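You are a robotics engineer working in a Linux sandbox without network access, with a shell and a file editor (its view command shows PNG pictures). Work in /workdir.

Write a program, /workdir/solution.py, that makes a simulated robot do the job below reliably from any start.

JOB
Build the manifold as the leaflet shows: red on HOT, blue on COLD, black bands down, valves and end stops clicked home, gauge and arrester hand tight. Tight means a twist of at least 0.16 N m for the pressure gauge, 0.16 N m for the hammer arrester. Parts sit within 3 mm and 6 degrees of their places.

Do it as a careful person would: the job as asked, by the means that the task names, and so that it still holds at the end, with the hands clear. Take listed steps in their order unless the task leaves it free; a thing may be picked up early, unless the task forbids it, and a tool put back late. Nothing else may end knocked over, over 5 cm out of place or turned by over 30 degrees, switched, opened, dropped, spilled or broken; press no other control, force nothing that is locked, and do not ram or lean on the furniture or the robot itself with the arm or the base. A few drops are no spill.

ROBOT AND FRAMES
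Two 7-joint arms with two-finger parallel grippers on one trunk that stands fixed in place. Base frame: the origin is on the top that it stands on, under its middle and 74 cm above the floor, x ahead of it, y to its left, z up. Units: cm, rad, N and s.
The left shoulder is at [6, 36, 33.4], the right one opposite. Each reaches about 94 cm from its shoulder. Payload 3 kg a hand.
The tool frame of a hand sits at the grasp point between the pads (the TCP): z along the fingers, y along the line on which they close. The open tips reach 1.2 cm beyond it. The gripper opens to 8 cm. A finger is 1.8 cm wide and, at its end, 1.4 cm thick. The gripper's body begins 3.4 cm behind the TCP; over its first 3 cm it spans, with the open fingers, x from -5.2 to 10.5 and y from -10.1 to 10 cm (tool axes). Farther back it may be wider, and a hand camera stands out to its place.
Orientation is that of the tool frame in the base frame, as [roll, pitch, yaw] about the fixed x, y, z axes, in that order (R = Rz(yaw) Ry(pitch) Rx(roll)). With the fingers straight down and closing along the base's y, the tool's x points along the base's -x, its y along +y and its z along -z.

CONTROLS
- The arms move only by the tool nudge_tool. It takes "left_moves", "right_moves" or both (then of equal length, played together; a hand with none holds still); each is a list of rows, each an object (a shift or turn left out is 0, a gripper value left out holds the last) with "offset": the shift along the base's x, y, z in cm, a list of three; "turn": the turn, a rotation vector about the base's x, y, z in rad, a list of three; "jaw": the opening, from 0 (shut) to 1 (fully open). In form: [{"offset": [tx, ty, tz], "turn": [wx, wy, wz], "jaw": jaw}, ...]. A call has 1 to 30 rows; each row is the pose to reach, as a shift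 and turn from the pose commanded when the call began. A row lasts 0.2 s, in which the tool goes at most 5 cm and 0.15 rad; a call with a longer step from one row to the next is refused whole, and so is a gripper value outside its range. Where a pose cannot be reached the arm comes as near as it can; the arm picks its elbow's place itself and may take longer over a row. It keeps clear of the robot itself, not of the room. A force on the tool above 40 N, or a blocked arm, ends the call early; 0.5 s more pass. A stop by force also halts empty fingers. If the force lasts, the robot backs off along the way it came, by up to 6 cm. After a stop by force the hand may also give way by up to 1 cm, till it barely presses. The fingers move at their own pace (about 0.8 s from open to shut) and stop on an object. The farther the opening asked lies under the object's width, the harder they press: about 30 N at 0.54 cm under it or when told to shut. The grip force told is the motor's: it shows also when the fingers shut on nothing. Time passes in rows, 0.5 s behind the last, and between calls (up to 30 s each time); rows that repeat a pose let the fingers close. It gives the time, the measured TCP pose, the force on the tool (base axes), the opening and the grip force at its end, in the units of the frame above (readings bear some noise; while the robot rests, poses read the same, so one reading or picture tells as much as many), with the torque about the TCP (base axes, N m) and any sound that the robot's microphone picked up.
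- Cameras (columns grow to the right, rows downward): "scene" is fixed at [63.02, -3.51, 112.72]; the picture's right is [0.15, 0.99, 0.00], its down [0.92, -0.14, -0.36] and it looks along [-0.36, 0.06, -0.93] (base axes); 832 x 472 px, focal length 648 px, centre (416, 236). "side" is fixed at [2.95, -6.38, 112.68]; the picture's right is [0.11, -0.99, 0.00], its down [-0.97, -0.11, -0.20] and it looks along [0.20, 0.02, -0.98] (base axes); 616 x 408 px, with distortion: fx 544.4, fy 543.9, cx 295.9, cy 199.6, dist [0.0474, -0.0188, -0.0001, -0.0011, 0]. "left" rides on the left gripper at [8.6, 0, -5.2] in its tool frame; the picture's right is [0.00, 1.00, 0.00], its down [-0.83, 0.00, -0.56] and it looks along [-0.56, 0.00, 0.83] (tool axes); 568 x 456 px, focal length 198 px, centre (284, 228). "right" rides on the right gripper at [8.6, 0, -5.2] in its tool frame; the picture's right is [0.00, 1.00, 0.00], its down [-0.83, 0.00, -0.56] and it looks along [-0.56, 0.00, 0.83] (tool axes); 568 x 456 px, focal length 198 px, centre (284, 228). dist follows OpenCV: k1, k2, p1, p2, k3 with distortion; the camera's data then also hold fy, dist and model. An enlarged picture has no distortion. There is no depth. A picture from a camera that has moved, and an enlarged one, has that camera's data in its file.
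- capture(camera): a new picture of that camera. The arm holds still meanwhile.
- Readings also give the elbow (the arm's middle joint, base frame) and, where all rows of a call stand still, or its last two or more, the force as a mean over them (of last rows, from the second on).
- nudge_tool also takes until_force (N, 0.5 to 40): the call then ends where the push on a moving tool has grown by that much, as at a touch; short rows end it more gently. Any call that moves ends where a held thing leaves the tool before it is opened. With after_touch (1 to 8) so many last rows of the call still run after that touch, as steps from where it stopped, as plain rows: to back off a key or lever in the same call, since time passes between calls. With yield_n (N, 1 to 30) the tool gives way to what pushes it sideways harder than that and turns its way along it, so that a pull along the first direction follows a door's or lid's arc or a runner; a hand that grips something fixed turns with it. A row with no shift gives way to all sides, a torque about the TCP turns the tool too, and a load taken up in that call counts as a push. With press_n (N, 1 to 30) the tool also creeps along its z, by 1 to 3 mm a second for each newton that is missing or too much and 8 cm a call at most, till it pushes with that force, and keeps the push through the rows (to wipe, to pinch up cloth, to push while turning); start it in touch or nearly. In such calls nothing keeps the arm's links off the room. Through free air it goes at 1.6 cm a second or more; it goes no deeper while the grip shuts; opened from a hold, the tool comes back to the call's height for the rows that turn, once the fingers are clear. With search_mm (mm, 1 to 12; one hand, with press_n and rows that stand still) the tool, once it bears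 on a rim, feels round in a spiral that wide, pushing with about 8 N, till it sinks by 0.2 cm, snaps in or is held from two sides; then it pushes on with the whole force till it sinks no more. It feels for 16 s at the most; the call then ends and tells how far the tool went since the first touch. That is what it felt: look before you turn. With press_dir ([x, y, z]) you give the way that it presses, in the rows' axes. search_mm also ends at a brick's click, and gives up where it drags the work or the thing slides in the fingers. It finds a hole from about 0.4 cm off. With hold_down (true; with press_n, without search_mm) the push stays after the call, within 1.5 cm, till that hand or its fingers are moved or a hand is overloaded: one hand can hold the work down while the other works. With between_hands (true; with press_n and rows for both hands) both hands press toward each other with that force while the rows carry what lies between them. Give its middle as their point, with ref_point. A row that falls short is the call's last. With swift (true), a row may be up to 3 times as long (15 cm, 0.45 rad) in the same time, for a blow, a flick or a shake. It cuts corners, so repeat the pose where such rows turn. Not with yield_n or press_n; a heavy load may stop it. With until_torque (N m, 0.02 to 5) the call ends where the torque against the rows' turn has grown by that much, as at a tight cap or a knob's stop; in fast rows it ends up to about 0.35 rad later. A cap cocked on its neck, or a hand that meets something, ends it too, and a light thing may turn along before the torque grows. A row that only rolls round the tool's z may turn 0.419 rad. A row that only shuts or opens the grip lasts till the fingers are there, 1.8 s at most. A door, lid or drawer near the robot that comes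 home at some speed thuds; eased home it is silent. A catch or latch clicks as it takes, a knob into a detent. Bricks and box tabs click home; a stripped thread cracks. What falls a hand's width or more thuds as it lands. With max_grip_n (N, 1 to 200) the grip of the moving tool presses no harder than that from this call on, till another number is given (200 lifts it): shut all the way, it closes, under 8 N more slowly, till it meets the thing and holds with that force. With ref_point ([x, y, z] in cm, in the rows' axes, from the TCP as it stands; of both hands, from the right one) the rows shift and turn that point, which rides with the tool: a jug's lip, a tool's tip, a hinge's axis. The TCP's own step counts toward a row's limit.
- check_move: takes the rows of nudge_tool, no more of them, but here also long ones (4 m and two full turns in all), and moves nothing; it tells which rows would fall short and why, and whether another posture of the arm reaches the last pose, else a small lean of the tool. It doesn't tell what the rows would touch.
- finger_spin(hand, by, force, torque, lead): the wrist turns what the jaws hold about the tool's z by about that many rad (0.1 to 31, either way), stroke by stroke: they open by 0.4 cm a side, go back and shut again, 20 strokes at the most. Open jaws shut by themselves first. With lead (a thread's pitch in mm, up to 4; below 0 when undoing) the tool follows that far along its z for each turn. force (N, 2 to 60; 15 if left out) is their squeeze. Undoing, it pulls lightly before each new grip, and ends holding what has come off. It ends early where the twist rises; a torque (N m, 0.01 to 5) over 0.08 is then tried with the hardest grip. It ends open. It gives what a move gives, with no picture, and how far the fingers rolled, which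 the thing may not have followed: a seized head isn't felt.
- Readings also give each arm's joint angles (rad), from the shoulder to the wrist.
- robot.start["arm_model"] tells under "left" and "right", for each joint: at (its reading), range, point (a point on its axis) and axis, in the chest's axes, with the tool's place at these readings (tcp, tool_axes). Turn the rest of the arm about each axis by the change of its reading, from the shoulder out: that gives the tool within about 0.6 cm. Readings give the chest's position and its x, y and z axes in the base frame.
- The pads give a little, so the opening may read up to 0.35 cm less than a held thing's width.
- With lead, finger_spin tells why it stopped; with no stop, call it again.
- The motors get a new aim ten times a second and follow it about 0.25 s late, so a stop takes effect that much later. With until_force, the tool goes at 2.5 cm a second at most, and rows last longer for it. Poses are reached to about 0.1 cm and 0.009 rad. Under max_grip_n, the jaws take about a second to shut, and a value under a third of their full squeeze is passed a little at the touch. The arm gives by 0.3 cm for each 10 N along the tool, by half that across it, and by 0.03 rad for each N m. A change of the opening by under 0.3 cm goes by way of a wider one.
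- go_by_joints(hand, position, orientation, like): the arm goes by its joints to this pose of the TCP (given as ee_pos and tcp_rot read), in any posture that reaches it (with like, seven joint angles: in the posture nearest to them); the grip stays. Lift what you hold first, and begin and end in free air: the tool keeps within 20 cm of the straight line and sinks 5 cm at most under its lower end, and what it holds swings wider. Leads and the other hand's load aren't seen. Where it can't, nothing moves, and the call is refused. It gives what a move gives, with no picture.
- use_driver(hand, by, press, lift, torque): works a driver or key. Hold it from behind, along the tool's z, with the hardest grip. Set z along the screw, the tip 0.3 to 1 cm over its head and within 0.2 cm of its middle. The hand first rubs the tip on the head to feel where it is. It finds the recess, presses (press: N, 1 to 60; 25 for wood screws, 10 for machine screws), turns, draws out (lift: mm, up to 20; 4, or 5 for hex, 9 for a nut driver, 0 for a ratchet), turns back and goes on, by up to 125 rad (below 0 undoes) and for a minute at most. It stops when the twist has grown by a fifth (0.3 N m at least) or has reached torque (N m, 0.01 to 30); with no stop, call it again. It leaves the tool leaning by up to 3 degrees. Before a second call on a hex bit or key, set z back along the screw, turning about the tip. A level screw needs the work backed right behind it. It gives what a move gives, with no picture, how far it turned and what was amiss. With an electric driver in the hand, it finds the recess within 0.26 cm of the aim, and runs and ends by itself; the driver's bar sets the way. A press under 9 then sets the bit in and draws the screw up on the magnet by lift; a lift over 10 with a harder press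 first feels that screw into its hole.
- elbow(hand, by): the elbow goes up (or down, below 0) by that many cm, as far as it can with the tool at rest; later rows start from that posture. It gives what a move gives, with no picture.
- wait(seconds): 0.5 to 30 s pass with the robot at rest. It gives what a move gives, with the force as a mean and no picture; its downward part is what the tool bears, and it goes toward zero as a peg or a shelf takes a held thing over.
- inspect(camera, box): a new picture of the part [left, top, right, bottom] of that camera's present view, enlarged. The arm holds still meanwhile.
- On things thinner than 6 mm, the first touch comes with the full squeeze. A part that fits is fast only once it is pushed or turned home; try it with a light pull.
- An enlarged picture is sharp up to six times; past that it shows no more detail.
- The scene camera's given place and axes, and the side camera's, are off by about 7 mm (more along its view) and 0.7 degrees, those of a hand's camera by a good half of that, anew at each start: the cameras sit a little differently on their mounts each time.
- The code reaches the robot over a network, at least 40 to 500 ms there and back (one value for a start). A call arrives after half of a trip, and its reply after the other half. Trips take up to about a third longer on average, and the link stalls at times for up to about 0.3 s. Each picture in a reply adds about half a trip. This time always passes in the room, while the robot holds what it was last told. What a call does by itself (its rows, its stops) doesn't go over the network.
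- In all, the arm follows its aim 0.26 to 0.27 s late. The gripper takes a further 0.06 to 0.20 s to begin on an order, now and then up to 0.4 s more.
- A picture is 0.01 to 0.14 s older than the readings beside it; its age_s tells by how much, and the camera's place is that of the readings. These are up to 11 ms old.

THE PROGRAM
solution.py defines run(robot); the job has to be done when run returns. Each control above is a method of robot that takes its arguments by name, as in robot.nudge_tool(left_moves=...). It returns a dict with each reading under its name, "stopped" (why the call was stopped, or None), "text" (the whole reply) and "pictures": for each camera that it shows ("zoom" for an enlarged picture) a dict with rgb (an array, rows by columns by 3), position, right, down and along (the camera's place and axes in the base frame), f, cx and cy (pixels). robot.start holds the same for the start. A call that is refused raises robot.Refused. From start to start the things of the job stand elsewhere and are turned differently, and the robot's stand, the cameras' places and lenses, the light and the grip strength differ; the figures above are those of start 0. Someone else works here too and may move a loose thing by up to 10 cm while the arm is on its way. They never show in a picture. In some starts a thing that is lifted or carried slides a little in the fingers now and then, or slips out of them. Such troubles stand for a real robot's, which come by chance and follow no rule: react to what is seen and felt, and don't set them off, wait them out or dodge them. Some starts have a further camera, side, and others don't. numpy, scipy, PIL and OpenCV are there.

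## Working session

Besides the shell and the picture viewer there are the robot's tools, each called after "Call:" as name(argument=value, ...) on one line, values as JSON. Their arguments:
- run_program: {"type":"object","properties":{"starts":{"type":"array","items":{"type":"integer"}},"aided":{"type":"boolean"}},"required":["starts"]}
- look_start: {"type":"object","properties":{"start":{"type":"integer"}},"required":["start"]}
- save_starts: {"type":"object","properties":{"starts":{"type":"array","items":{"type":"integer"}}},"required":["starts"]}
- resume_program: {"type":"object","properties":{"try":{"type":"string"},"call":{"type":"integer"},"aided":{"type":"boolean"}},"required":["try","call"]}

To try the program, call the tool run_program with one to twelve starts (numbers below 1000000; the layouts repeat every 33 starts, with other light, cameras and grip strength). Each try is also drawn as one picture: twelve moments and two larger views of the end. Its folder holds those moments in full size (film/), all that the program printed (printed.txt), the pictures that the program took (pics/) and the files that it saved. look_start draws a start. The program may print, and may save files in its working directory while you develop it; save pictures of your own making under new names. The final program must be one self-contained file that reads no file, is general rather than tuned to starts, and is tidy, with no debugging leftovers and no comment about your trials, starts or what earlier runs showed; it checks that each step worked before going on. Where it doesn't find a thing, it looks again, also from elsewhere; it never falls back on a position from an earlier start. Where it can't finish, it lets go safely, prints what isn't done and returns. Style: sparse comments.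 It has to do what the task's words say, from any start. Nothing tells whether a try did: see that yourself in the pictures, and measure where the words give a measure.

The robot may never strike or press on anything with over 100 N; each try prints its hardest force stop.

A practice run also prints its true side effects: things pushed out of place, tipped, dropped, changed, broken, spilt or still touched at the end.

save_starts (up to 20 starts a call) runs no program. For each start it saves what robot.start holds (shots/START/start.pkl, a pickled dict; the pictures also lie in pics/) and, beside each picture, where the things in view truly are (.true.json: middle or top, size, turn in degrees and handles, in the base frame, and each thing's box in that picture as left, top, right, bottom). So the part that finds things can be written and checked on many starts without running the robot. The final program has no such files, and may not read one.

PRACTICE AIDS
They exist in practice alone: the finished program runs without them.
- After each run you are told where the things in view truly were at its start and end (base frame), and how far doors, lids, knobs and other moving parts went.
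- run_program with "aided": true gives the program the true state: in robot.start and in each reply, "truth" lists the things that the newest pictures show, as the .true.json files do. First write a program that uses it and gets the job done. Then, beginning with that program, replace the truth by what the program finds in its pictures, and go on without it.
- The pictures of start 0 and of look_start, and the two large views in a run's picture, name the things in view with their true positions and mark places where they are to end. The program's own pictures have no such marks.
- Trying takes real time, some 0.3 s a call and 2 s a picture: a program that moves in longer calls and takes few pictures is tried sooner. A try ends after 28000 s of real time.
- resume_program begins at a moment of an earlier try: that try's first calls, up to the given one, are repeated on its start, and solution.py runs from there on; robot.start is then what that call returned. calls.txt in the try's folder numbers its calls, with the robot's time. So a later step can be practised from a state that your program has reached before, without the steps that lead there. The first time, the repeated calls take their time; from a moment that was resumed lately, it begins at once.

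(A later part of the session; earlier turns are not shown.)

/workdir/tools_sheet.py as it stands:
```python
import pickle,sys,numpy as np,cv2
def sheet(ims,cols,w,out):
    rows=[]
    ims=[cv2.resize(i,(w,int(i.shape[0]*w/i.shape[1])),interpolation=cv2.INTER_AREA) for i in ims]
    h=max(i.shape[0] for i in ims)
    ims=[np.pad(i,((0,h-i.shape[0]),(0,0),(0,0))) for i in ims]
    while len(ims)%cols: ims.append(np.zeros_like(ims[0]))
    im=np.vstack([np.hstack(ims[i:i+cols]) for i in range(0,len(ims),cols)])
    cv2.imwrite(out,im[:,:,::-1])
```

Call:
run_program(starts=[2], aided=true)

```text
start 2: the program ran to its end; ended at 85 s after 62 calls; force stops 0; side effects: none; picture: runs/016_start2/film.png
truly, at the start (base frame, cm): red riser pipe middle [50.0, -34.5, 4.8], turned -90.0 degrees; blue riser pipe middle [50.0, -27.5, 4.8], turned -90.0 degrees; blue riser pipe middle [50.0, -20.5, 4.8], turned -90.0 degrees; red riser pipe middle [42.5, -34.5, 4.8], turned -90.0 degrees; blue riser pipe middle [42.5, -27.5, 4.8], turned -90.0 degrees; red riser pipe middle [42.5, -20.5, 4.8], turned -90.0 degrees; red stop valve middle [27.1, 40.2, 3.9], turned -124.0 degrees; blue stop valve middle [28.5, 32.0, 3.9], turned -90.0 degrees; blue stop valve middle [28.5, 25.0, 3.9], turned -90.0 degrees; red stop valve middle [35.7, 40.7, 3.9], turned -156.0 degrees; blue stop valve middle [36.0, 32.0, 3.9], turned -90.0 degrees; red stop valve middle [36.0, 25.0, 3.9], turned -90.0 degrees; push-fit end stop middle [27.5, -20.5, 2.2], turned -90.0 degrees; push-fit end stop middle [31.6, -27.9, 2.2], turned -84.0 degrees; push-fit end stop middle [24.2, -33.6, 2.2], turned 24.0 degrees; push-fit end stop middle [36.9, -16.9, 2.2], turned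 152.0 degrees
truly, at the end (base frame, cm): red riser pipe middle [50.0, -34.5, 4.8], turned -90.0 degrees; blue riser pipe middle [50.0, -27.5, 4.8], turned -90.0 degrees; blue riser pipe middle [50.0, -20.5, 4.8], turned -90.0 degrees; red riser pipe middle [42.5, -34.5, 4.8], turned -90.0 degrees; blue riser pipe middle [42.5, -27.5, 4.8], turned -90.0 degrees; red riser pipe middle [42.5, -20.5, 4.8], turned -90.0 degrees; red stop valve middle [27.2, 40.2, 3.9], turned -124.0 degrees; blue stop valve middle [28.5, 32.0, 3.9], turned -90.0 degrees; blue stop valve middle [28.5, 25.0, 3.9], turned -90.0 degrees; red stop valve middle [35.7, 40.7, 3.9], turned -156.0 degrees; blue stop valve middle [32.1, -1.4, 10.8], turned -85.0 degrees; red stop valve middle [41.7, -1.3, 11.3], turned -103.0 degrees; push-fit end stop middle [27.5, -20.5, 2.2], turned -90.0 degrees; push-fit end stop middle [31.6, -27.9, 2.2], turned -84.0 degrees; push-fit end stop middle [24.2, -33.6, 2.2], turned 24.0 degrees; push-fit end stop middle [36.9, -16.9, 2.2], turned 152.0 degrees
.01, 0.04, -0.03] w 2.39 32.5 {}
8 34.9 [32.79, -1.51, 13.79] [3.137, -0.002, -3.138] F [-1.34, 1.44, 11.24] M [0.08, 0.03, 0.0] w 2.39 32.1 {}
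9 36.2 [32.78, -1.52, 13.77] [3.137, 0.0, -3.138] F [-0.4, 1.97, 12.43] M [0.12, -0.02, 0.01] w 2.39 32.1 {}
10 37.5 [32.8, -1.56, 13.65] [3.137, 0.0, -3.138] F [-0.8, 2.81, 15.97] M [0.11, 0.05, 0.02] w 2.39 31.9 {}
11 38.8 [32.78, -1.51, 13.33] [3.14, 0.004, -3.14] F [0.56, 0.6, 12.6] M [0.01, -0.06, -0.01] w 2.39 31.4 {}
   ! heard snap
12 40.0 [32.77, -1.48, 13.13] [-3.142, 0.004, -3.138] F [1.5, -0.6, 12.76] M [-0.01, -0.05, -0.01] w 2.39 32.2 {'heard': 'snap'}
  T blue stop valve [28.5, 32.0, 3.9] -90.0 0 [0.9, 6.9]
  T blue stop valve [28.5, 25.0, 3.9] -90.0 0 [0.9, 6.9]
  T blue stop valve [32.2, -1.5, 10.7] -90.0 0 [7.7, 13.7]
pull 41.5 [32.78, -1.46, 13.12] [-3.138, 0.002, -3.14] F [1.27, -4.4, 6.38] M [-0.16, -0.06, 0.03] w 2.39 32.3 {}
pull 42.8 [32.78, -1.46, 13.12] [-3.138, 0.002, -3.14] F [2.09, -4.16, 2.3] M [-0.19, -0.07, -0.03] w 2.39 32.2 {}
pull 44.1 [32.77, -1.45, 13.12] [-3.138, 0.002, -3.14] F [3.45, -6.05, -2.98] M [-0.23, -0.1, -0.03] w 2.39 31.7 {}
pull 45.4 [32.66, -1.4, 13.13] [3.141, -0.002, -3.14] F [2.42, -4.15, -7.23] M [-0.2, -0.11, -0.04] w 2.39 32.0 {}
pull 46.6 [32.64, -1.34, 13.28] [3.137, -0.005, -3.14] F [-0.38, -0.36, -10.99] M [0.02, 0.06, 0.02] w 2.39 32.1 {}
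pull 47.9 [32.7, -1.33, 13.49] [3.138, 0.0, -3.141] F [2.06, 0.61, -12.52] M [0.0, -0.07, 0.0] w 2.39 32.3 {}
back 50.0 [32.63, -1.33, 13.26] [3.138, -0.003, -3.14] F [-2.14, -0.52, -9.35] M [-0.04, 0.0, -0.01] w 2.39 31.8 {}
twist 51.2 [32.71, -1.29, 13.22] [3.138, -0.007, -3.041] F [-3.04, 0.13, -7.3] M [0.0, 0.03, -0.12] w 2.39 32.2 {}
  T blue stop valve [28.5, 32.0, 3.9] -90.0 0 [0.9, 6.9]
  T blue stop valve [28.5, 25.0, 3.9] -90.0 0 [0.9, 6.9]
  T blue stop valve [32.1, -1.4, 10.8] -85.0 2 [7.7, 13.9]
  T blue stop valve [28.5, 32.0, 3.9] -90.0 0 [0.9, 6.9]
  T blue stop valve [28.5, 25.0, 3.9] -90.0 0 [0.9, 6.9]
  T blue stop valve [32.1, -1.4, 10.8] -85.0 2 [7.7, 13.9]
fine 3 [-0.02  0.    0.04]
lift 67.8 [36.3, 24.89, 17.85] [-3.14, 0.0, 3.14] F [-0.35, 0.47, -0.81] M [0.02, 0.0, -0.02] w 2.36 32.2 {}
fine 4 [-0.02  0.03  0.01]
press 82.1 [42.34, -1.4, 13.74] [-3.14, 0.004, 3.14] F [-1.26, 0.38, 11.37] M [0.04, -0.02, 0.03] w 2.33 32.3 {}
  T red stop valve [27.2, 40.2, 3.9] -124.0 0 [0.9, 6.9]
  T red stop valve [35.7, 40.7, 3.9] -156.0 0 [0.9, 6.9]
  T red stop valve [41.7, -1.3, 11.3] -103.0 2 [8.2, 14.4]
```

```bash
cd /workdir; R=$(ls -d runs/*/ | tail -1); grep -v "  T .*\(0.9, \)" $R/printed.txt | sed 's/ {}//; s/, / /g' | cut -c1-230 | head -30
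```

```text
fine 1 [ 0.03 -0.01  0.02]
lift 10.8 [36.46 32.03 18.06] [-3.142 -0.003 3.142] F [-0.36 0.46 -0.54] M [0.01 0.0 0.04] w 2.39 32.4
fine 7 [-0.04  0.02  0.05]
0 24.6 [32.61 -1.5 15.01] [-3.138 0.0 -3.14] F [1.51 0.08 -1.54] M [-0.02 -0.07 0.0] w 2.39 31.8
1 25.8 [32.69 -1.44 14.86] [3.14 -0.002 -3.141] F [-0.3 -0.71 -1.1] M [-0.07 0.04 -0.02] w 2.39 32.0
2 27.1 [32.73 -1.48 14.75] [-3.142 -0.002 -3.14] F [-0.03 -1.52 -0.09] M [-0.09 -0.02 0.0] w 2.39 31.9
3 28.5 [32.71 -1.48 14.58] [3.138 -0.002 -3.14] F [-0.29 -0.8 2.8] M [-0.07 0.02 -0.01] w 2.39 31.5
4 29.8 [32.72 -1.51 14.28] [3.138 -0.004 -3.14] F [-0.12 -0.24 3.6] M [-0.02 0.03 0.02] w 2.39 31.7
5 31.1 [32.72 -1.5 14.14] [3.138 -0.004 -3.14] F [-0.32 -0.11 3.5] M [-0.03 0.0 0.0] w 2.39 32.3
6 32.4 [32.74 -1.51 13.95] [3.138 -0.004 -3.14] F [-0.63 0.02 3.88] M [-0.04 0.04 0.04] w 2.39 32.0
7 33.6 [32.74 -1.5 13.88] [3.137 -0.004 -3.14] F [-0.94 1.01 7.18] M [-0.01 0.04 -0.03] w 2.39 32.5
8 34.9 [32.79 -1.51 13.79] [3.137 -0.002 -3.138] F [-1.34 1.44 11.24] M [0.08 0.03 0.0] w 2.39 32.1
9 36.2 [32.78 -1.52 13.77] [3.137 0.0 -3.138] F [-0.4 1.97 12.43] M [0.12 -0.02 0.01] w 2.39 32.1
10 37.5 [32.8 -1.56 13.65] [3.137 0.0 -3.138] F [-0.8 2.81 15.97] M [0.11 0.05 0.02] w 2.39 31.9
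11 38.8 [32.78 -1.51 13.33] [3.14 0.004 -3.14] F [0.56 0.6 12.6] M [0.01 -0.06 -0.01] w 2.39 31.4
   ! heard snap
12 40.0 [32.77 -1.48 13.13] [-3.142 0.004 -3.138] F [1.5 -0.6 12.76] M [-0.01 -0.05 -0.01] w 2.39 32.2 {'heard': 'snap'}
  T blue stop valve [32.2 -1.5 10.7] -90.0 0 [7.7 13.7]
pull 41.5 [32.78 -1.46 13.12] [-3.138 0.002 -3.14] F [1.27 -4.4 6.38] M [-0.16 -0.06 0.03] w 2.39 32.3
pull 42.8 [32.78 -1.46 13.12] [-3.138 0.002 -3.14] F [2.09 -4.16 2.3] M [-0.19 -0.07 -0.03] w 2.39 32.2
pull 44.1 [32.77 -1.45 13.12] [-3.138 0.002 -3.14] F [3.45 -6.05 -2.98] M [-0.23 -0.1 -0.03] w 2.39 31.7
pull 45.4 [32.66 -1.4 13.13] [3.141 -0.002 -3.14] F [2.42 -4.15 -7.23] M [-0.2 -0.11 -0.04] w 2.39 32.0
pull 46.6 [32.64 -1.34 13.28] [3.137 -0.005 -3.14] F [-0.38 -0.36 -10.99] M [0.02 0.06 0.02] w 2.39 32.1
pull 47.9 [32.7 -1.33 13.49] [3.138 0.0 -3.141] F [2.06 0.61 -12.52] M [0.0 -0.07 0.0] w 2.39 32.3
back 50.0 [32.63 -1.33 13.26] [3.138 -0.003 -3.14] F [-2.14 -0.52 -9.35] M [-0.04 0.0 -0.01] w 2.39 31.8
twist 51.2 [32.71 -1.29 13.22] [3.138 -0.007 -3.041] F [-3.04 0.13 -7.3] M [0.0 0.03 -0.12] w 2.39 32.2
  T blue stop valve [32.1 -1.4 10.8] -85.0 2 [7.7 13.9]
  T blue stop valve [32.1 -1.4 10.8] -85.0 2 [7.7 13.9]
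fine 3 [-0.02  0.    0.04]
lift 67.8 [36.3 24.89 17.85] [-3.14 0.0 3.14] F [-0.35 0.47 -0.81] M [0.02 0.0 -0.02] w 2.36 32.2
```

```bash
cd /workdir; ls; cat dev/base.py; ls dev runs
```

```text
alltrue.py
dev
pics
runs
sh.py
shots
solution.py
start0
tools_sheet.py
v
import numpy as np, cv2, pickle
from scipy.spatial.transform import Rotation as Rot
np.set_printoptions(precision=3,suppress=True,linewidth=170)
def rpy(r): return Rot.from_euler('xyz', r)
def down(yaw=0.0, tilt=(0,0,0)):
    return Rot.from_rotvec(tilt)*Rot.from_rotvec([0,0,yaw])*Rot.from_matrix(np.diag([-1.,1,-1]))
M=np.array([[0,1,0],[-.8265,0,-.563],[-.563,0,.8265]]).T
CAL={'left':[0.505,0.065,0.33,0.0035,-0.002,-0.0025],'right':[0.11,0.14,-1.025,0.0035,0,-0.003]}
class Bot:
    def __init__(s, robot):
        s.r=robot; s.last=dict(robot.start)
    def take(s,o):
        s.last.update(o); s.o=o
        for k,v in o.items():
            if 'reach' in k or 'sound' in k or 'heard' in k or (k=='stopped' and v): print('   !',k,v)
        return o
    def meas(s,h): return np.array(s.last[h+'_ee_pos'],float), rpy(s.last[h+'_tcp_rot'])
    def go(s,h,p=None,R=None,jaw=None,step=4.0,hold=0,**kw):
        p0,R0=s.meas(h)
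        p=p0 if p is None else np.array(p,float); R=R0 if R is None else R
        rv=(R*R0.inv()).as_rotvec(); d=p-p0
        n=max(1,int(np.ceil(max(np.linalg.norm(d)/step,np.linalg.norm(rv)/0.13))))
        if n+hold>30:
            s.go(h,p0+d/2,Rot.from_rotvec(rv/2)*R0,jaw,step,0,**kw); return s.go(h,p,R,jaw,step,hold,**kw)
        rows=[]
        for i in list(range(1,n+1))+[n]*hold:
            row={'offset':(d*i/n).tolist(),'turn':(rv*i/n).tolist()}
            if jaw is not None: row['jaw']=jaw
            rows.append(row)
        return s.take(s.r.nudge_tool(**{h+'_moves':rows},**kw))
    def fine(s,h,p,R,tol=0.03,n=4,**kw):
        s.go(h,p,R,hold=1,**kw)
        for i in range(n):
            e=s.meas(h)[0]-p
            if np.linalg.norm(e)<tol: break
            s.go(h,p,R,hold=1)
        print('fine',i,s.meas(h)[0]-p)
    def rel(s,h,d,n=1,hold=0,turn=(0,0,0),jaw=None,**kw):
        rows=[{'offset':(np.array(d,float)*i/n).tolist(),'turn':(np.array(turn,float)*i/n).tolist()} for i in list(range(1,n+1))+[n]*hold]
        if jaw is not None:
            for r in rows: r['jaw']=jaw
        return s.take(s.r.nudge_tool(**{h+'_moves':rows},**kw))
    def show(s,h,tag=''):
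        o=s.o; print(tag,o.get('clock'),o[h+'_ee_pos'],o[h+'_tcp_rot'],'F',o.get(h+'_mean force') or o[h+'_contact_force'],'M',o[h+'_moment'],'w',o[h+'_width'],o[h+'_grasp_force'],{k:v for k,v in o.items() if not k.startswith(('left_','right_','chest','text','truth','pictures','clock','stopped')) and 'joints allow' not in k})
    def cam(s,h):
        p,R=s.meas(h); A=R.as_matrix()@M; x=np.array(CAL[h]); A2=A@Rot.from_rotvec(x[3:]).as_matrix()
        return dict(position=p+R.apply([8.6,0,-5.15])+A@x[:3],right=A2[:,0],down=A2[:,1],along=A2[:,2],f=198.3,cx=284.,cy=228.,pose=(p,R))
    def snap(s,h,name,P=None,half=3):
        c=s.cam(h)
        if P is None: q=s.r.capture(camera=h)['pictures'][h]
        else:
            u,v=proj(c,P); r=min(227,half*c['f']/((np.asarray(P)-c['position'])@c['along'])); w=r*568/456
            u=np.clip(u,w,568-w); v=np.clip(v,r,456-r)
            q=s.r.inspect(camera=h,box=[int(u-w),int(v-r),int(u+w),int(v+r)])['pictures']['zoom']
        c.update({k:q[k] for k in('rgb','f','cx','cy')}); c['both']={k:s.meas(k) for k in('left','right')}
        pickle.dump(c,open(name+'.pkl','wb')); cv2.imwrite(name+'.png',c['rgb'][:,:,::-1]); return c
    def truth(s,name):
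        o=s.r.capture(camera='scene')
        for t in o['truth']:
            if name in t['name']: print('  T',t['name'],t['centre'],t['yaw'],t['tilt'],t['foot_top_z'])
def proj(c,P):
    d=np.asarray(P,float)-np.asarray(c['position']); z=d@np.asarray(c['along'])
    return np.stack([c['cx']+c['f']*(d@np.asarray(c['right']))/z, c['cy']+c['f']*(d@np.asarray(c['down']))/z],-1)
dev:
base.py
geo1.py
geo2.py
geo3.py
geo4.py
geo5.py
geo6.py

runs:
002_start1
004_start2
005_start2
006_start1
007_start2
008_start2
009_start2
010_start2
011_start2
012_start2
013_start2
014_start2
015_start2
016_start2
```

```bash
cd /workdir; cat dev/geo3.py; cat dev/geo4.py; cat alltrue.py; cat sh.py
```

```text
import sys; sys.path.insert(0,'dev')
import geo1
from geo1 import *
geo1.R='runs/010_start2/'
np.set_printoptions(precision=3,suppress=True,linewidth=150)
S0=np.array([[x,y,9.87] for x in(32.82,42.41) for y in(-8.48,-1.48,5.52)])
def cam(c,x):
    A=np.array([c['right'],c['down'],c['along']]).T
    A2=A@Rot.from_rotvec(x[3:6]).as_matrix()
    return dict(position=c['position']+A@x[:3],right=A2[:,0],down=A2[:,1],along=A2[:,2],f=c['f']*(1+x[6]),cx=c['cx'],cy=c['cy'])
X0={'l':np.array([.516,.074,.421,.005,-.001,-.004,0]),'r':np.array([0,.215,-.951,.001,.003,-.004,0])}
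def disc(c,rgb,P,r=0.53):
    P=P.copy(); im=rgb.astype(np.float32); ch=im[...,0]-im[...,2]
    a=np.linspace(0,2*np.pi,40,endpoint=False); u=np.c_[np.cos(a),np.sin(a),0*a]
    for it in range(3):
        t=np.linspace(0.25,0.8,23)
        uv=proj(c,P+u[:,None]*t[None,:,None])-0.5
        if uv.min()<1 or uv[...,0].max()>566 or uv[...,1].max()>365: return None
        v=ndi.map_coordinates(ch,[uv[...,1],uv[...,0]],order=1)
        g=np.diff(v,axis=1); k=g.argmax(1).clip(1,len(t)-3); i=np.arange(len(a))
        w=np.maximum(g-0.5*g.max(1,keepdims=True),0); rr=(w*((t[1:]+t[:-1])/2)).sum(1)/(w.sum(1)+1e-9)
        o=least_squares(lambda x:u[:,:2]@x[:2]+x[2]-rr,[0,0,r],loss='cauchy',f_scale=0.03)
        P[:2]+=o.x[:2]
    if np.median(abs(o.fun))>0.02 or v[:,:4].mean()>25: return None
    return proj(c,P),o.x[2]
M=np.array([[0,1,0],[-.8265,0,-.563],[-.563,0,.8265]]).T
for suffix in('','a'):
  for mode in('cam','ee'):
    obs=[];rad=[]
    for h in 'lr':
        for i in range(14):
            c=load(f'{h}{i}{suffix}'); p,Rt=c['pose']
            if suffix=='' and mode=='cam': print(h,i,c['position']-p-Rt.apply([8.6,0,-5.15]),Rot.from_matrix(np.array([c['right'],c['down'],c['along']]).T@(Rt.as_matrix()@M).T).as_rotvec()*1000, p-pickle.load(open(geo1.R+f'{h}{i}.pkl','rb'))['cmd'][0])
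            if mode=='ee':
                A=Rt.as_matrix()@M; c=dict(c,position=p+Rt.apply([8.6,0,-5.15]),right=A[:,0],down=A[:,1],along=A[:,2])
            for j in range(6):
                d=disc(cam(c,X0[h]),c['rgb'],S0[j])
                if d: obs.append((h,c,j,d[0],i)); rad.append(d[1])
    for wf in(1e4,1e-3):
        def res(x):
            S=x[14:].reshape(-1,3); r=[]
            for h,c,j,uv,i in obs: r.append(proj(cam(c,x[:7] if h=='l' else x[7:14]),S[j])-uv)
            return np.r_[np.ravel(r),wf*x[6],wf*x[13]]
        o=least_squares(res,np.r_[np.zeros(14),S0.ravel()],loss='soft_l1',f_scale=0.3)
        print(suffix,mode,o.x[:7],o.x[7:14],len(obs),np.sqrt(np.mean(o.fun**2)),np.median(abs(o.fun)),np.median(rad))
        if suffix=='' and wf>1: print(o.x[14:].reshape(-1,3).T)
        if suffix=='' and wf>1 and mode=='cam':
            r=o.fun[:-2].reshape(-1,2); ids=np.array([ob[0]+str(ob[4]) for ob in obs])
            print(' '.join(f"{k}:{r[ids==k].mean(0).round(1)}" for k in dict.fromkeys(ids)))
import sys; sys.path.insert(0,'dev')
from base import *
import glob
def loadcam(f):
    o=pickle.load(open(f,'rb'))
    if 'rgb' in o: return o
    q=list(o['pictures'].values())[0]; h='left' if f.split('/')[-1][0]=='l' else 'right'
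    p,R=o['pose']; A=R.as_matrix()@M; x=np.array(CAL[h]); A2=A@Rot.from_rotvec(x[3:]).as_matrix()
    return dict(position=p+R.apply([8.6,0,-5.15])+A@x[:3],right=A2[:,0],down=A2[:,1],along=A2[:,2],f=q['f'],cx=q['cx'],cy=q['cy'],rgb=q['rgb'])
def ortho(c,o,ex,ey,w,h,s):
    g=np.asarray(o,float)+np.arange(int(w*s))[None,:,None]/s*np.asarray(ex,float)+np.arange(int(h*s))[:,None,None]/s*np.asarray(ey,float)
    uv=(proj(c,g)-0.5).astype(np.float32); im=cv2.remap(c['rgb'],uv[...,0],uv[...,1],cv2.INTER_CUBIC)
    return im
def grid(im,s,x0,dx,y0,dy,st=1):
    im=im.copy()
    for i in range(0,int(im.shape[1]/s)+1,st):
        im[::3,min(int(i*s),im.shape[1]-1)]=(0,255,255); cv2.putText(im,f'{x0+dx*i:g}',(int(i*s)+2,12),0,.4,(255,255,0),1)
    for i in range(0,int(im.shape[0]/s)+1,st):
        im[min(int(i*s),im.shape[0]-1),::3]=(0,255,255); cv2.putText(im,f'{y0+dy*i:g}',(2,int(i*s)+12),0,.4,(255,255,0),1)
    return im
if __name__=='__main__':
    from scipy import ndimage as ndi
    fs=[f for f in sorted(glob.glob('runs/010_start2/*.pkl')) if 'a.pkl' not in f]
    cs=[loadcam(f) for f in fs]
    out=[]
    for z in(7.0,8.0,9.0):
        ims=[ortho(c,[54,42,z],[0,-1,0],[-1,0,0],34,26,16).astype(float) for c in cs]
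        a=np.array(ims); a[a.sum(3)==0]=np.nan
        out.append(grid(np.nan_to_num(np.nanmedian(a,0)).astype(np.uint8),16,42,-1,54,-1,2))
    cv2.imwrite('v/a.png',np.hstack(out)[:,:,::-1])
import json,glob,pickle,numpy as np
for s in range(33):
    th={}
    for f in glob.glob(f'shots/{s}/pics/*.true.json'):
        for t in json.load(open(f))['things']:
            th[(t['name'],tuple(t['centre']))]=t
    d=pickle.load(open(f'shots/{s}/start.pkl','rb'))
    out={}
    for (n,c),t in sorted(th.items()):
        k=''.join(w[0] for w in n.split())
        out.setdefault(k,[]).append(f"{c[0]:.0f},{c[1]:.0f}"+(f"@{t['yaw']:.0f}" if 'valve' in n and t['yaw']!=-90 else '')+(f"z{t['foot_top_z'][0]}" if t['foot_top_z'][0]!=0.9 else '')+(f"T{t['tilt']}" if t['tilt'] else ''))
    print(s,'side' in d['pictures'],np.round(d['pictures']['scene']['position']).astype(int).tolist(),' | '.join(k+' '+' '.join(v) for k,v in out.items()))
import sys,cv2,numpy as np
from tools_sheet import sheet
out,cols,w=sys.argv[1],int(sys.argv[2]),int(sys.argv[3])
ims=[]
for f in sys.argv[4:]:
    im=cv2.imread(f)[:,:,::-1].copy(); cv2.putText(im,f.split('/')[-1][:-4],(5,20),0,0.6,(255,255,0),2); ims.append(im)
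sheet(ims,cols,w,out)
```

```bash
cd /workdir; python alltrue.py; ls runs/010_start2 | head -50; ls runs/010_start2/film; ls start0/pics
```

```text
0 True [63, -4, 113] brp 38,-28 45,-28 45,-20 | bsv 24,25 24,32 31,32 | pes 17,-37 21,-21 22,-28 29,-19 | rrp 38,-34 38,-20 45,-34 | rsv 24,39 31,25 31,39
1 True [16, -16, 115] brp 38,-28 45,-28 45,-20 | bsv 24,25 24,32 32,32@-69 | pes 4,-19z0.0 18,-21 22,-28 48,-18 | rrp 38,-34 38,-20 45,-34 | rsv 24,39 34,26@97 36,39@-34
2 True [4, -1, 109] brp 42,-28 50,-28 50,-20 | bsv 28,25 28,32 36,32 | pes 24,-34 28,-20 32,-28 37,-17 | rrp 42,-34 42,-20 50,-34 | rsv 27,40@-124 36,41@-156 36,25
3 True [22, -4, 111] brp 42,-28 50,-28 50,-20 | bsv 28,25 28,32 36,32 | pes 20,-32z-0.1T90 22,-23 28,-20 34,-20 | rrp 42,-34 42,-20 50,-34 | rsv 27,39@176 36,39 38,26@89
4 True [6, -15, 108] brp 42,-28 50,-28 50,-20 | bsv 26,26@63 29,45@-162 39,34@-95 | pes 18,-23z-0.1T90 24,-18 28,-37 44,-17 | rrp 42,-34 42,-20 50,-34 | rsv 28,39 36,25 36,39
5 True [1, -15, 115] brp 38,-28 45,-28 45,-20 | bsv 24,25 24,32 31,32 | pes 11,-21z0.0 24,-28 25,-40 29,-20 | rrp 38,-34 38,-20 45,-34 | rsv 24,39 31,26@30 31,39
6 True [2, -14, 105] brp 38,-28 45,-28 45,-20 | bsv 24,25 24,32 31,32 | pes 14,-17z-0.1T90 21,-41 22,-28 26,-21 | rrp 38,-34 38,-20 45,-34 | rsv 24,39 31,25 31,39
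7 True [-7, -3, 103] brp 38,-28 45,-28 45,-20 | bsv 23,32@54 24,25 31,32 | pes 7,-23z0.0 15,-16z0.0 22,-28 27,-18 | rrp 38,-34 38,-20 45,-34 | rsv 24,39 30,26@114 31,39
8 True [71, 58, 76] brp 42,-28 50,-28 50,-20 | bsv 28,25 28,32 38,33@-32 | pes 12,-16z0.0 18,-31z0.0 30,-30 34,-20 | rrp 42,-34 42,-20 50,-34 | rsv 28,39 35,40@117 36,25
9 True [7, 0, 111] brp 38,-28 45,-28 45,-20 | bsv 24,25 24,32 30,32@167 | pes 22,-28 22,-20 27,-41 29,-20 | rrp 38,-34 38,-20 45,-34 | rsv 24,39 31,25 31,39
10 True [-9, -5, 106] brp 38,-28 45,-28 45,-20 | bsv 24,25 24,32 31,32 | pes 12,-14z0.0 18,-24 22,-41 30,-18 | rrp 38,-34 38,-20 45,-34 | rsv 24,39 30,24@-87 34,40@30
11 True [4, -22, 108] brp 38,-28 45,-28 45,-20 | bsv 24,25 24,32 31,32 | pes 18,-40 19,-22 24,-28 41,-22 | rrp 38,-34 38,-20 45,-34 | rsv 24,39 31,39 35,26@143
12 True [11, -8, 106] brp 42,-32 50,-32 50,-26 | bsv 28,26@82 28,20 35,26@-51 | pes 17,-43z0.0 28,-32 28,-26 35,-22 | rrp 42,-40 42,-26 50,-40 | rsv 25,34@4 36,34 38,19@139
13 True [4, -9, 113] brp 38,-28 45,-28 45,-20 | bsv 24,25 24,32 31,32 | pes 17,-37 19,-26 20,-19 29,-20 | rrp 38,-34 38,-20 45,-34 | rsv 24,39 31,26@-19 36,38@113
14 True [-6, -6, 112] brp 42,-28 50,-28 50,-20 | bsv 28,25 30,45@113 36,32 | pes 16,-14z0.0 22,-27 24,-37 54,-5 | rrp 42,-34 42,-20 50,-34 | rsv 28,39 36,25 39,37@-93
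15 True [13, 0, 108] brp 38,-28 45,-28 45,-20 | bsv 24,25 24,32 31,32 | pes 22,-17 24,-28 24,-41 45,-17 | rrp 38,-34 38,-20 45,-34 | rsv 24,39 31,25 33,39@-170
16 True [5, 0, 107] brp 42,-32 50,-32 50,-26 | bsv 28,20 28,27 36,27 | pes 22,-36 28,-32 28,-26 38,-26 | rrp 42,-40 42,-26 50,-40 | rsv 28,34 36,20 39,34@159
17 True [7, -3, 109] brp 38,-28 45,-28 45,-20 | bsv 24,25 24,32 31,32 | pes 12,-21z0.0 21,-28 23,-18 32,-18 | rrp 38,-34 38,-20 45,-34 | rsv 24,39 35,24@44 35,37@-102
18 True [-4, -4, 113] brp 38,-28 45,-28 45,-20 | bsv 24,25 24,32 31,32 | pes 14,-22z-0.3T90 22,-34 26,-41 50,-6 | rrp 38,-34 38,-20 45,-34 | rsv 24,39 31,25 31,39
19 True [66, 2, 144] brp 38,-28 45,-28 45,-20 | bsv 23,34@151 24,25 31,32 | pes 14,-23z0.0 18,-41 21,-33 31,-20 | rrp 38,-34 38,-20 45,-34 | rsv 22,40@18 31,25 32,41@158
20 True [-6, -3, 113] brp 38,-28 45,-28 45,-20 | bsv 22,32@-8 24,25 30,32@-50 | pes 8,-16z0.0 12,-20z0.0 17,-40 32,-18 | rrp 38,-34 38,-20 45,-34 | rsv 24,39 31,25 31,39
21 True [22, -17, 114] brp 42,-32 50,-32 50,-26 | bsv 28,27 29,17@-23 36,27 | pes 17,-37z0.0 23,-30 26,-22 31,-22 36,-31 | rrp 42,-40 42,-26 50,-40 | rsv 28,34 36,20
22 True [-5, -8, 109] brp 38,-28 45,-28 45,-20 | bsv 25,24@-58 25,34@-86 31,32 | pes 14,-17z-0.3T90 17,-28 24,-40 49,-13 | rrp 38,-34 38,-20 45,-34 | rsv 24,39 31,25 37,38@40
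23 True [-6, -15, 107] brp 42,-32 50,-32 50,-26 | bsv 26,25@33 28,18@121 39,28@-82 | pes 15,-23z0.0 17,-36z0.0 29,-33 36,-27 | rrp 42,-40 42,-26 50,-40 | rsv 28,34@107 36,20 37,36@-154
24 True [39, -2, 112] brp 38,-28 45,-28 45,-20 | bsv 24,25 24,32 31,32 | pes 14,-23z-0.4T90 21,-22 26,-40 31,-21 | rrp 38,-34 38,-20 45,-34 | rsv 24,39 31,39 32,27@107
25 True [11, 2, 111] brp 42,-28 50,-28 50,-20 | bsv 28,25 28,32 36,32 | pes 23,-27 25,-43z0.0 30,-22 37,-19 | rrp 42,-34 42,-20 50,-34 | rsv 28,39 36,25 36,39
26 True [48, 2, 113] brp 42,-28 50,-28 50,-20 | bsv 28,25 34,40@150 36,32 | pes 19,-19z0.0 23,-34 25,-28 37,-18 | rrp 42,-34 42,-20 50,-34 | rsv 28,39 40,24@139 42,36@-58
27 True [7, -11, 111] brp 42,-28 50,-28 50,-20 | bsv 28,25 28,32 36,31@-158 | pes 22,-37 22,-15 25,-26 36,-17 | rrp 42,-34 42,-20 50,-34 | rsv 28,39 38,24@-176 40,39@-31
28 True [25, -7, 107] brp 42,-28 50,-28 50,-20 | bsv 28,25 28,32 36,32 | pes 19,-33z-0.5T90 25,-29 28,-20 32,-18 | rrp 42,-34 42,-20 50,-34 | rsv 28,39 36,25 38,40@50
29 True [5, -9, 106] brp 38,-28 45,-28 45,-20 | bsv 24,25 24,32 30,32@-19 | pes 19,-39 20,-28 21,-20 34,-20 | rrp 38,-34 38,-20 45,-34 | rsv 24,39 31,25 33,40@162
30 True [-7, -5, 112] brp 38,-28 45,-28 45,-20 | bsv 22,34@-78 23,22@-114 31,32 | pes 19,-27 20,-21 24,-40 28,-18 | rrp 38,-34 38,-20 45,-34 | rsv 24,39 31,25 31,39
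31 True [8, -10, 112] brp 38,-28 45,-28 45,-20 | bsv 24,25 24,32 31,32 | pes 10,-17z0.0 18,-40 19,-22 33,-18 | rrp 38,-34 38,-20 45,-34 | rsv 22,38@-118 31,25 31,39
32 True [-10, -12, 106] brp 38,-28 45,-28 45,-20 | bsv 24,25 25,32@-40 31,32 | pes 18,-18 25,-30 27,-38 31,-22 | rrp 38,-34 38,-20 45,-34 | rsv 24,39 31,25 31,39
calls.txt
film
film.png
l0.pkl
l0_left.png
l0a.pkl
l0a_left.png
l1.pkl
l10.pkl
l10_left.png
l10a.pkl
l10a_left.png
l11.pkl
l11_left.png
l11a.pkl
l11a_left.png
l12.pkl
l12_left.png
l12a.pkl
l12a_left.png
l13.pkl
l13_left.png
l13a.pkl
l13a_left.png
l1_left.png
l1a.pkl
l1a_left.png
l2.pkl
l2_left.png
l2a.pkl
l2a_left.png
l3.pkl
l3_left.png
l3a.pkl
l3a_left.png
l4.pkl
l4_left.png
l4a.pkl
l4a_left.png
l5.pkl
l5_left.png
l5a.pkl
l5a_left.png
l6.pkl
l6_left.png
l6a.pkl
l6a_left.png
l7.pkl
l7_left.png
l7a.pkl
00_0s.png
01_12s.png
02_25s.png
03_38s.png
04_49s.png
05_61s.png
06_79s.png
07_95s.png
08_108s.png
09_120s.png
10_136s.png
11_147s.png
000_left.json
000_left.png
000_right.json
000_right.png
000_scene.json
000_scene.png
000_side.json
000_side.png
```

View /workdir/start0/pics/000_scene.png

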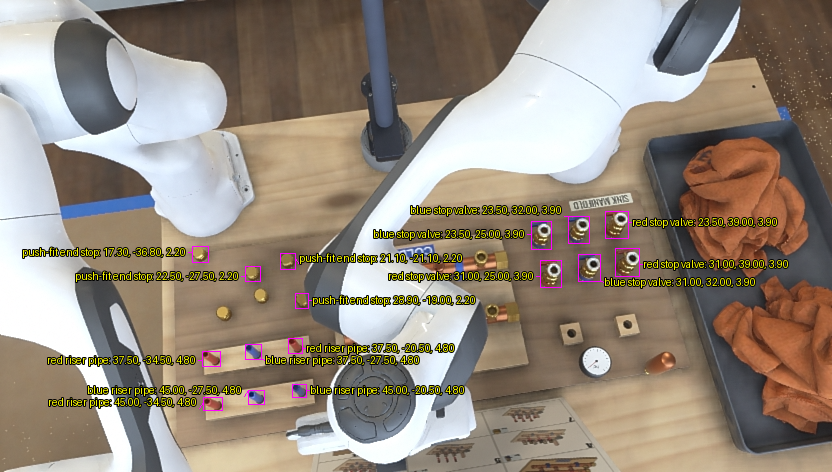

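```bash
cd /workdir; python sh.py v/a.png 3 568 runs/010_start2/l0_left.png runs/010_start2/l3_left.png runs/010_start2/l7_left.png runs/010_start2/r0_right.png runs/010_start2/r5_right.png runs/010_start2/r11_right.png; ls runs/013_start2 runs/015_start2 runs/011_start2; cat shots/2/pics/000_scene.true.json | head -60
```

```text
runs/011_start2:
calls.txt
film
film.png
hand.pkl
hand.png
handz.pkl
handz.png
on.pkl
on.png
over.pkl
over.png
pics
pre.pkl
pre.png
printed.txt
side.pkl
side.png
side2.pkl
side2.png
solution.py

runs/013_start2:
calls.txt
e0.pkl
e0.png
e1.pkl
e1.png
e2.pkl
e2.png
e3.pkl
e3.png
film
film.png
g0.pkl
g0.png
g1.pkl
g1.png
g2.pkl
g2.png
g3.pkl
g3.png
g4.pkl
g4.png
h1.pkl
h1.png
h2.pkl
h2.png
p0.pkl
p0.png
p1.pkl
p1.png
p2.pkl
p2.png
pics
printed.txt
r0.pkl
r0.png
r1.pkl
r1.png
solution.py

runs/015_start2:
a0.pkl
a0.png
a1.pkl
a1.png
a2.pkl
a2.png
a3.pkl
a3.png
calls.txt
film
film.png
g0.pkl
g0.png
g1.pkl
g1.png
g2.pkl
g2.png
g3.pkl
g3.png
pics
printed.txt
solution.py
{"time_s": 0.0, "things": [{"name": "red riser pipe", "centre": [50.0, -34.5, 4.8], "size": [1.3, 1.3, 7.8], "yaw": -90.0, "tilt": 0, "foot_top_z": [0.9, 8.7], "box": [590, 123, 607, 144]}, {"name": "blue riser pipe", "centre": [50.0, -27.5, 4.8], "size": [1.3, 1.3, 7.8], "yaw": -90.0, "tilt": 0, "foot_top_z": [0.9, 8.7], "box": [551, 123, 566, 145]}, {"name": "blue riser pipe", "centre": [50.0, -20.5, 4.8], "size": [1.3, 1.3, 7.8], "yaw": -90.0, "tilt": 0, "foot_top_z": [0.9, 8.7], "box": [511, 124, 524, 145]}, {"name": "red riser pipe", "centre": [42.5, -34.5, 4.8], "size": [1.3, 1.3, 7.8], "yaw": -90.0, "tilt": 0, "foot_top_z": [0.9, 8.7], "box": [594, 164, 612, 184]}, {"name": "blue riser pipe", "centre": [42.5, -27.5, 4.8], "size": [1.3, 1.3, 7.8], "yaw": -90.0, "tilt": 0, "foot_top_z":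 [0.9, 8.7], "box": [554, 165, 570, 185]}, {"name": "red riser pipe", "centre": [42.5, -20.5, 4.8], "size": [1.3, 1.3, 7.8], "yaw": -90.0, "tilt": 0, "foot_top_z": [0.9, 8.7], "box": [514, 166, 527, 185]}, {"name": "red stop valve", "centre": [27.1, 40.2, 3.9], "size": [3.0, 4.0, 6.0], "yaw": -124.0, "tilt": 0, "foot_top_z": [0.9, 6.9], "box": [141, 260, 173, 288]}, {"name": "blue stop valve", "centre": [28.5, 32.0, 3.9], "size": [3.0, 4.0, 6.0], "yaw": -90.0, "tilt": 0, "foot_top_z": [0.9, 6.9], "box": [195, 251, 221, 277]}, {"name": "blue stop valve", "centre": [28.5, 25.0, 3.9], "size": [3.0, 4.0, 6.0], "yaw": -90.0, "tilt": 0, "foot_top_z": [0.9, 6.9], "box": [239, 250, 262, 276]}, {"name": "red stop valve", "centre": [35.7, 40.7, 3.9], "size": [3.0, 4.0, 6.0], "yaw": -156.0, "tilt": 0, "foot_top_z": [0.9, 6.9], "box": [144, 211, 175, 236]}, {"name": "blue stop valve", "centre": [36.0, 32.0, 3.9], "size": [3.0, 4.0, 6.0], "yaw": -90.0, "tilt": 0, "foot_top_z": [0.9, 6.9], "box": [198, 207, 223, 233]}, {"name": "red stop valve", "centre": [36.0, 25.0, 3.9], "size": [3.0, 4.0, 6.0], "yaw": -90.0, "tilt": 0, "foot_top_z": [0.9, 6.9], "box": [241, 206, 264, 232]}, {"name": "push-fit end stop", "centre": [27.5, -20.5, 2.2], "size": [2.3, 2.3, 2.5], "yaw": -90.0, "tilt": 0, "foot_top_z": [0.9, 3.4], "box": [515, 259, 531, 274]}, {"name": "push-fit end stop", "centre": [31.6, -27.9, 2.2], "size": [2.3, 2.3, 2.5], "yaw": -84.0, "tilt": 0, "foot_top_z": [0.9, 3.4], "box": [557, 234, 573, 250]}, {"name": "push-fit end stop", "centre": [24.2, -33.6, 2.2], "size": [2.3, 2.3, 2.5], "yaw": 24.0, "tilt": 0, "foot_top_z": [0.9, 3.4], "box": [594, 276, 611, 292]}, {"name": "push-fit end stop", "centre": [36.9, -16.9, 2.2], "size": [2.3, 2.3, 2.5], "yaw": 152.0, "tilt": 0, "foot_top_z":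 [0.9, 3.4], "box": [491, 206, 506, 222]}]}
```

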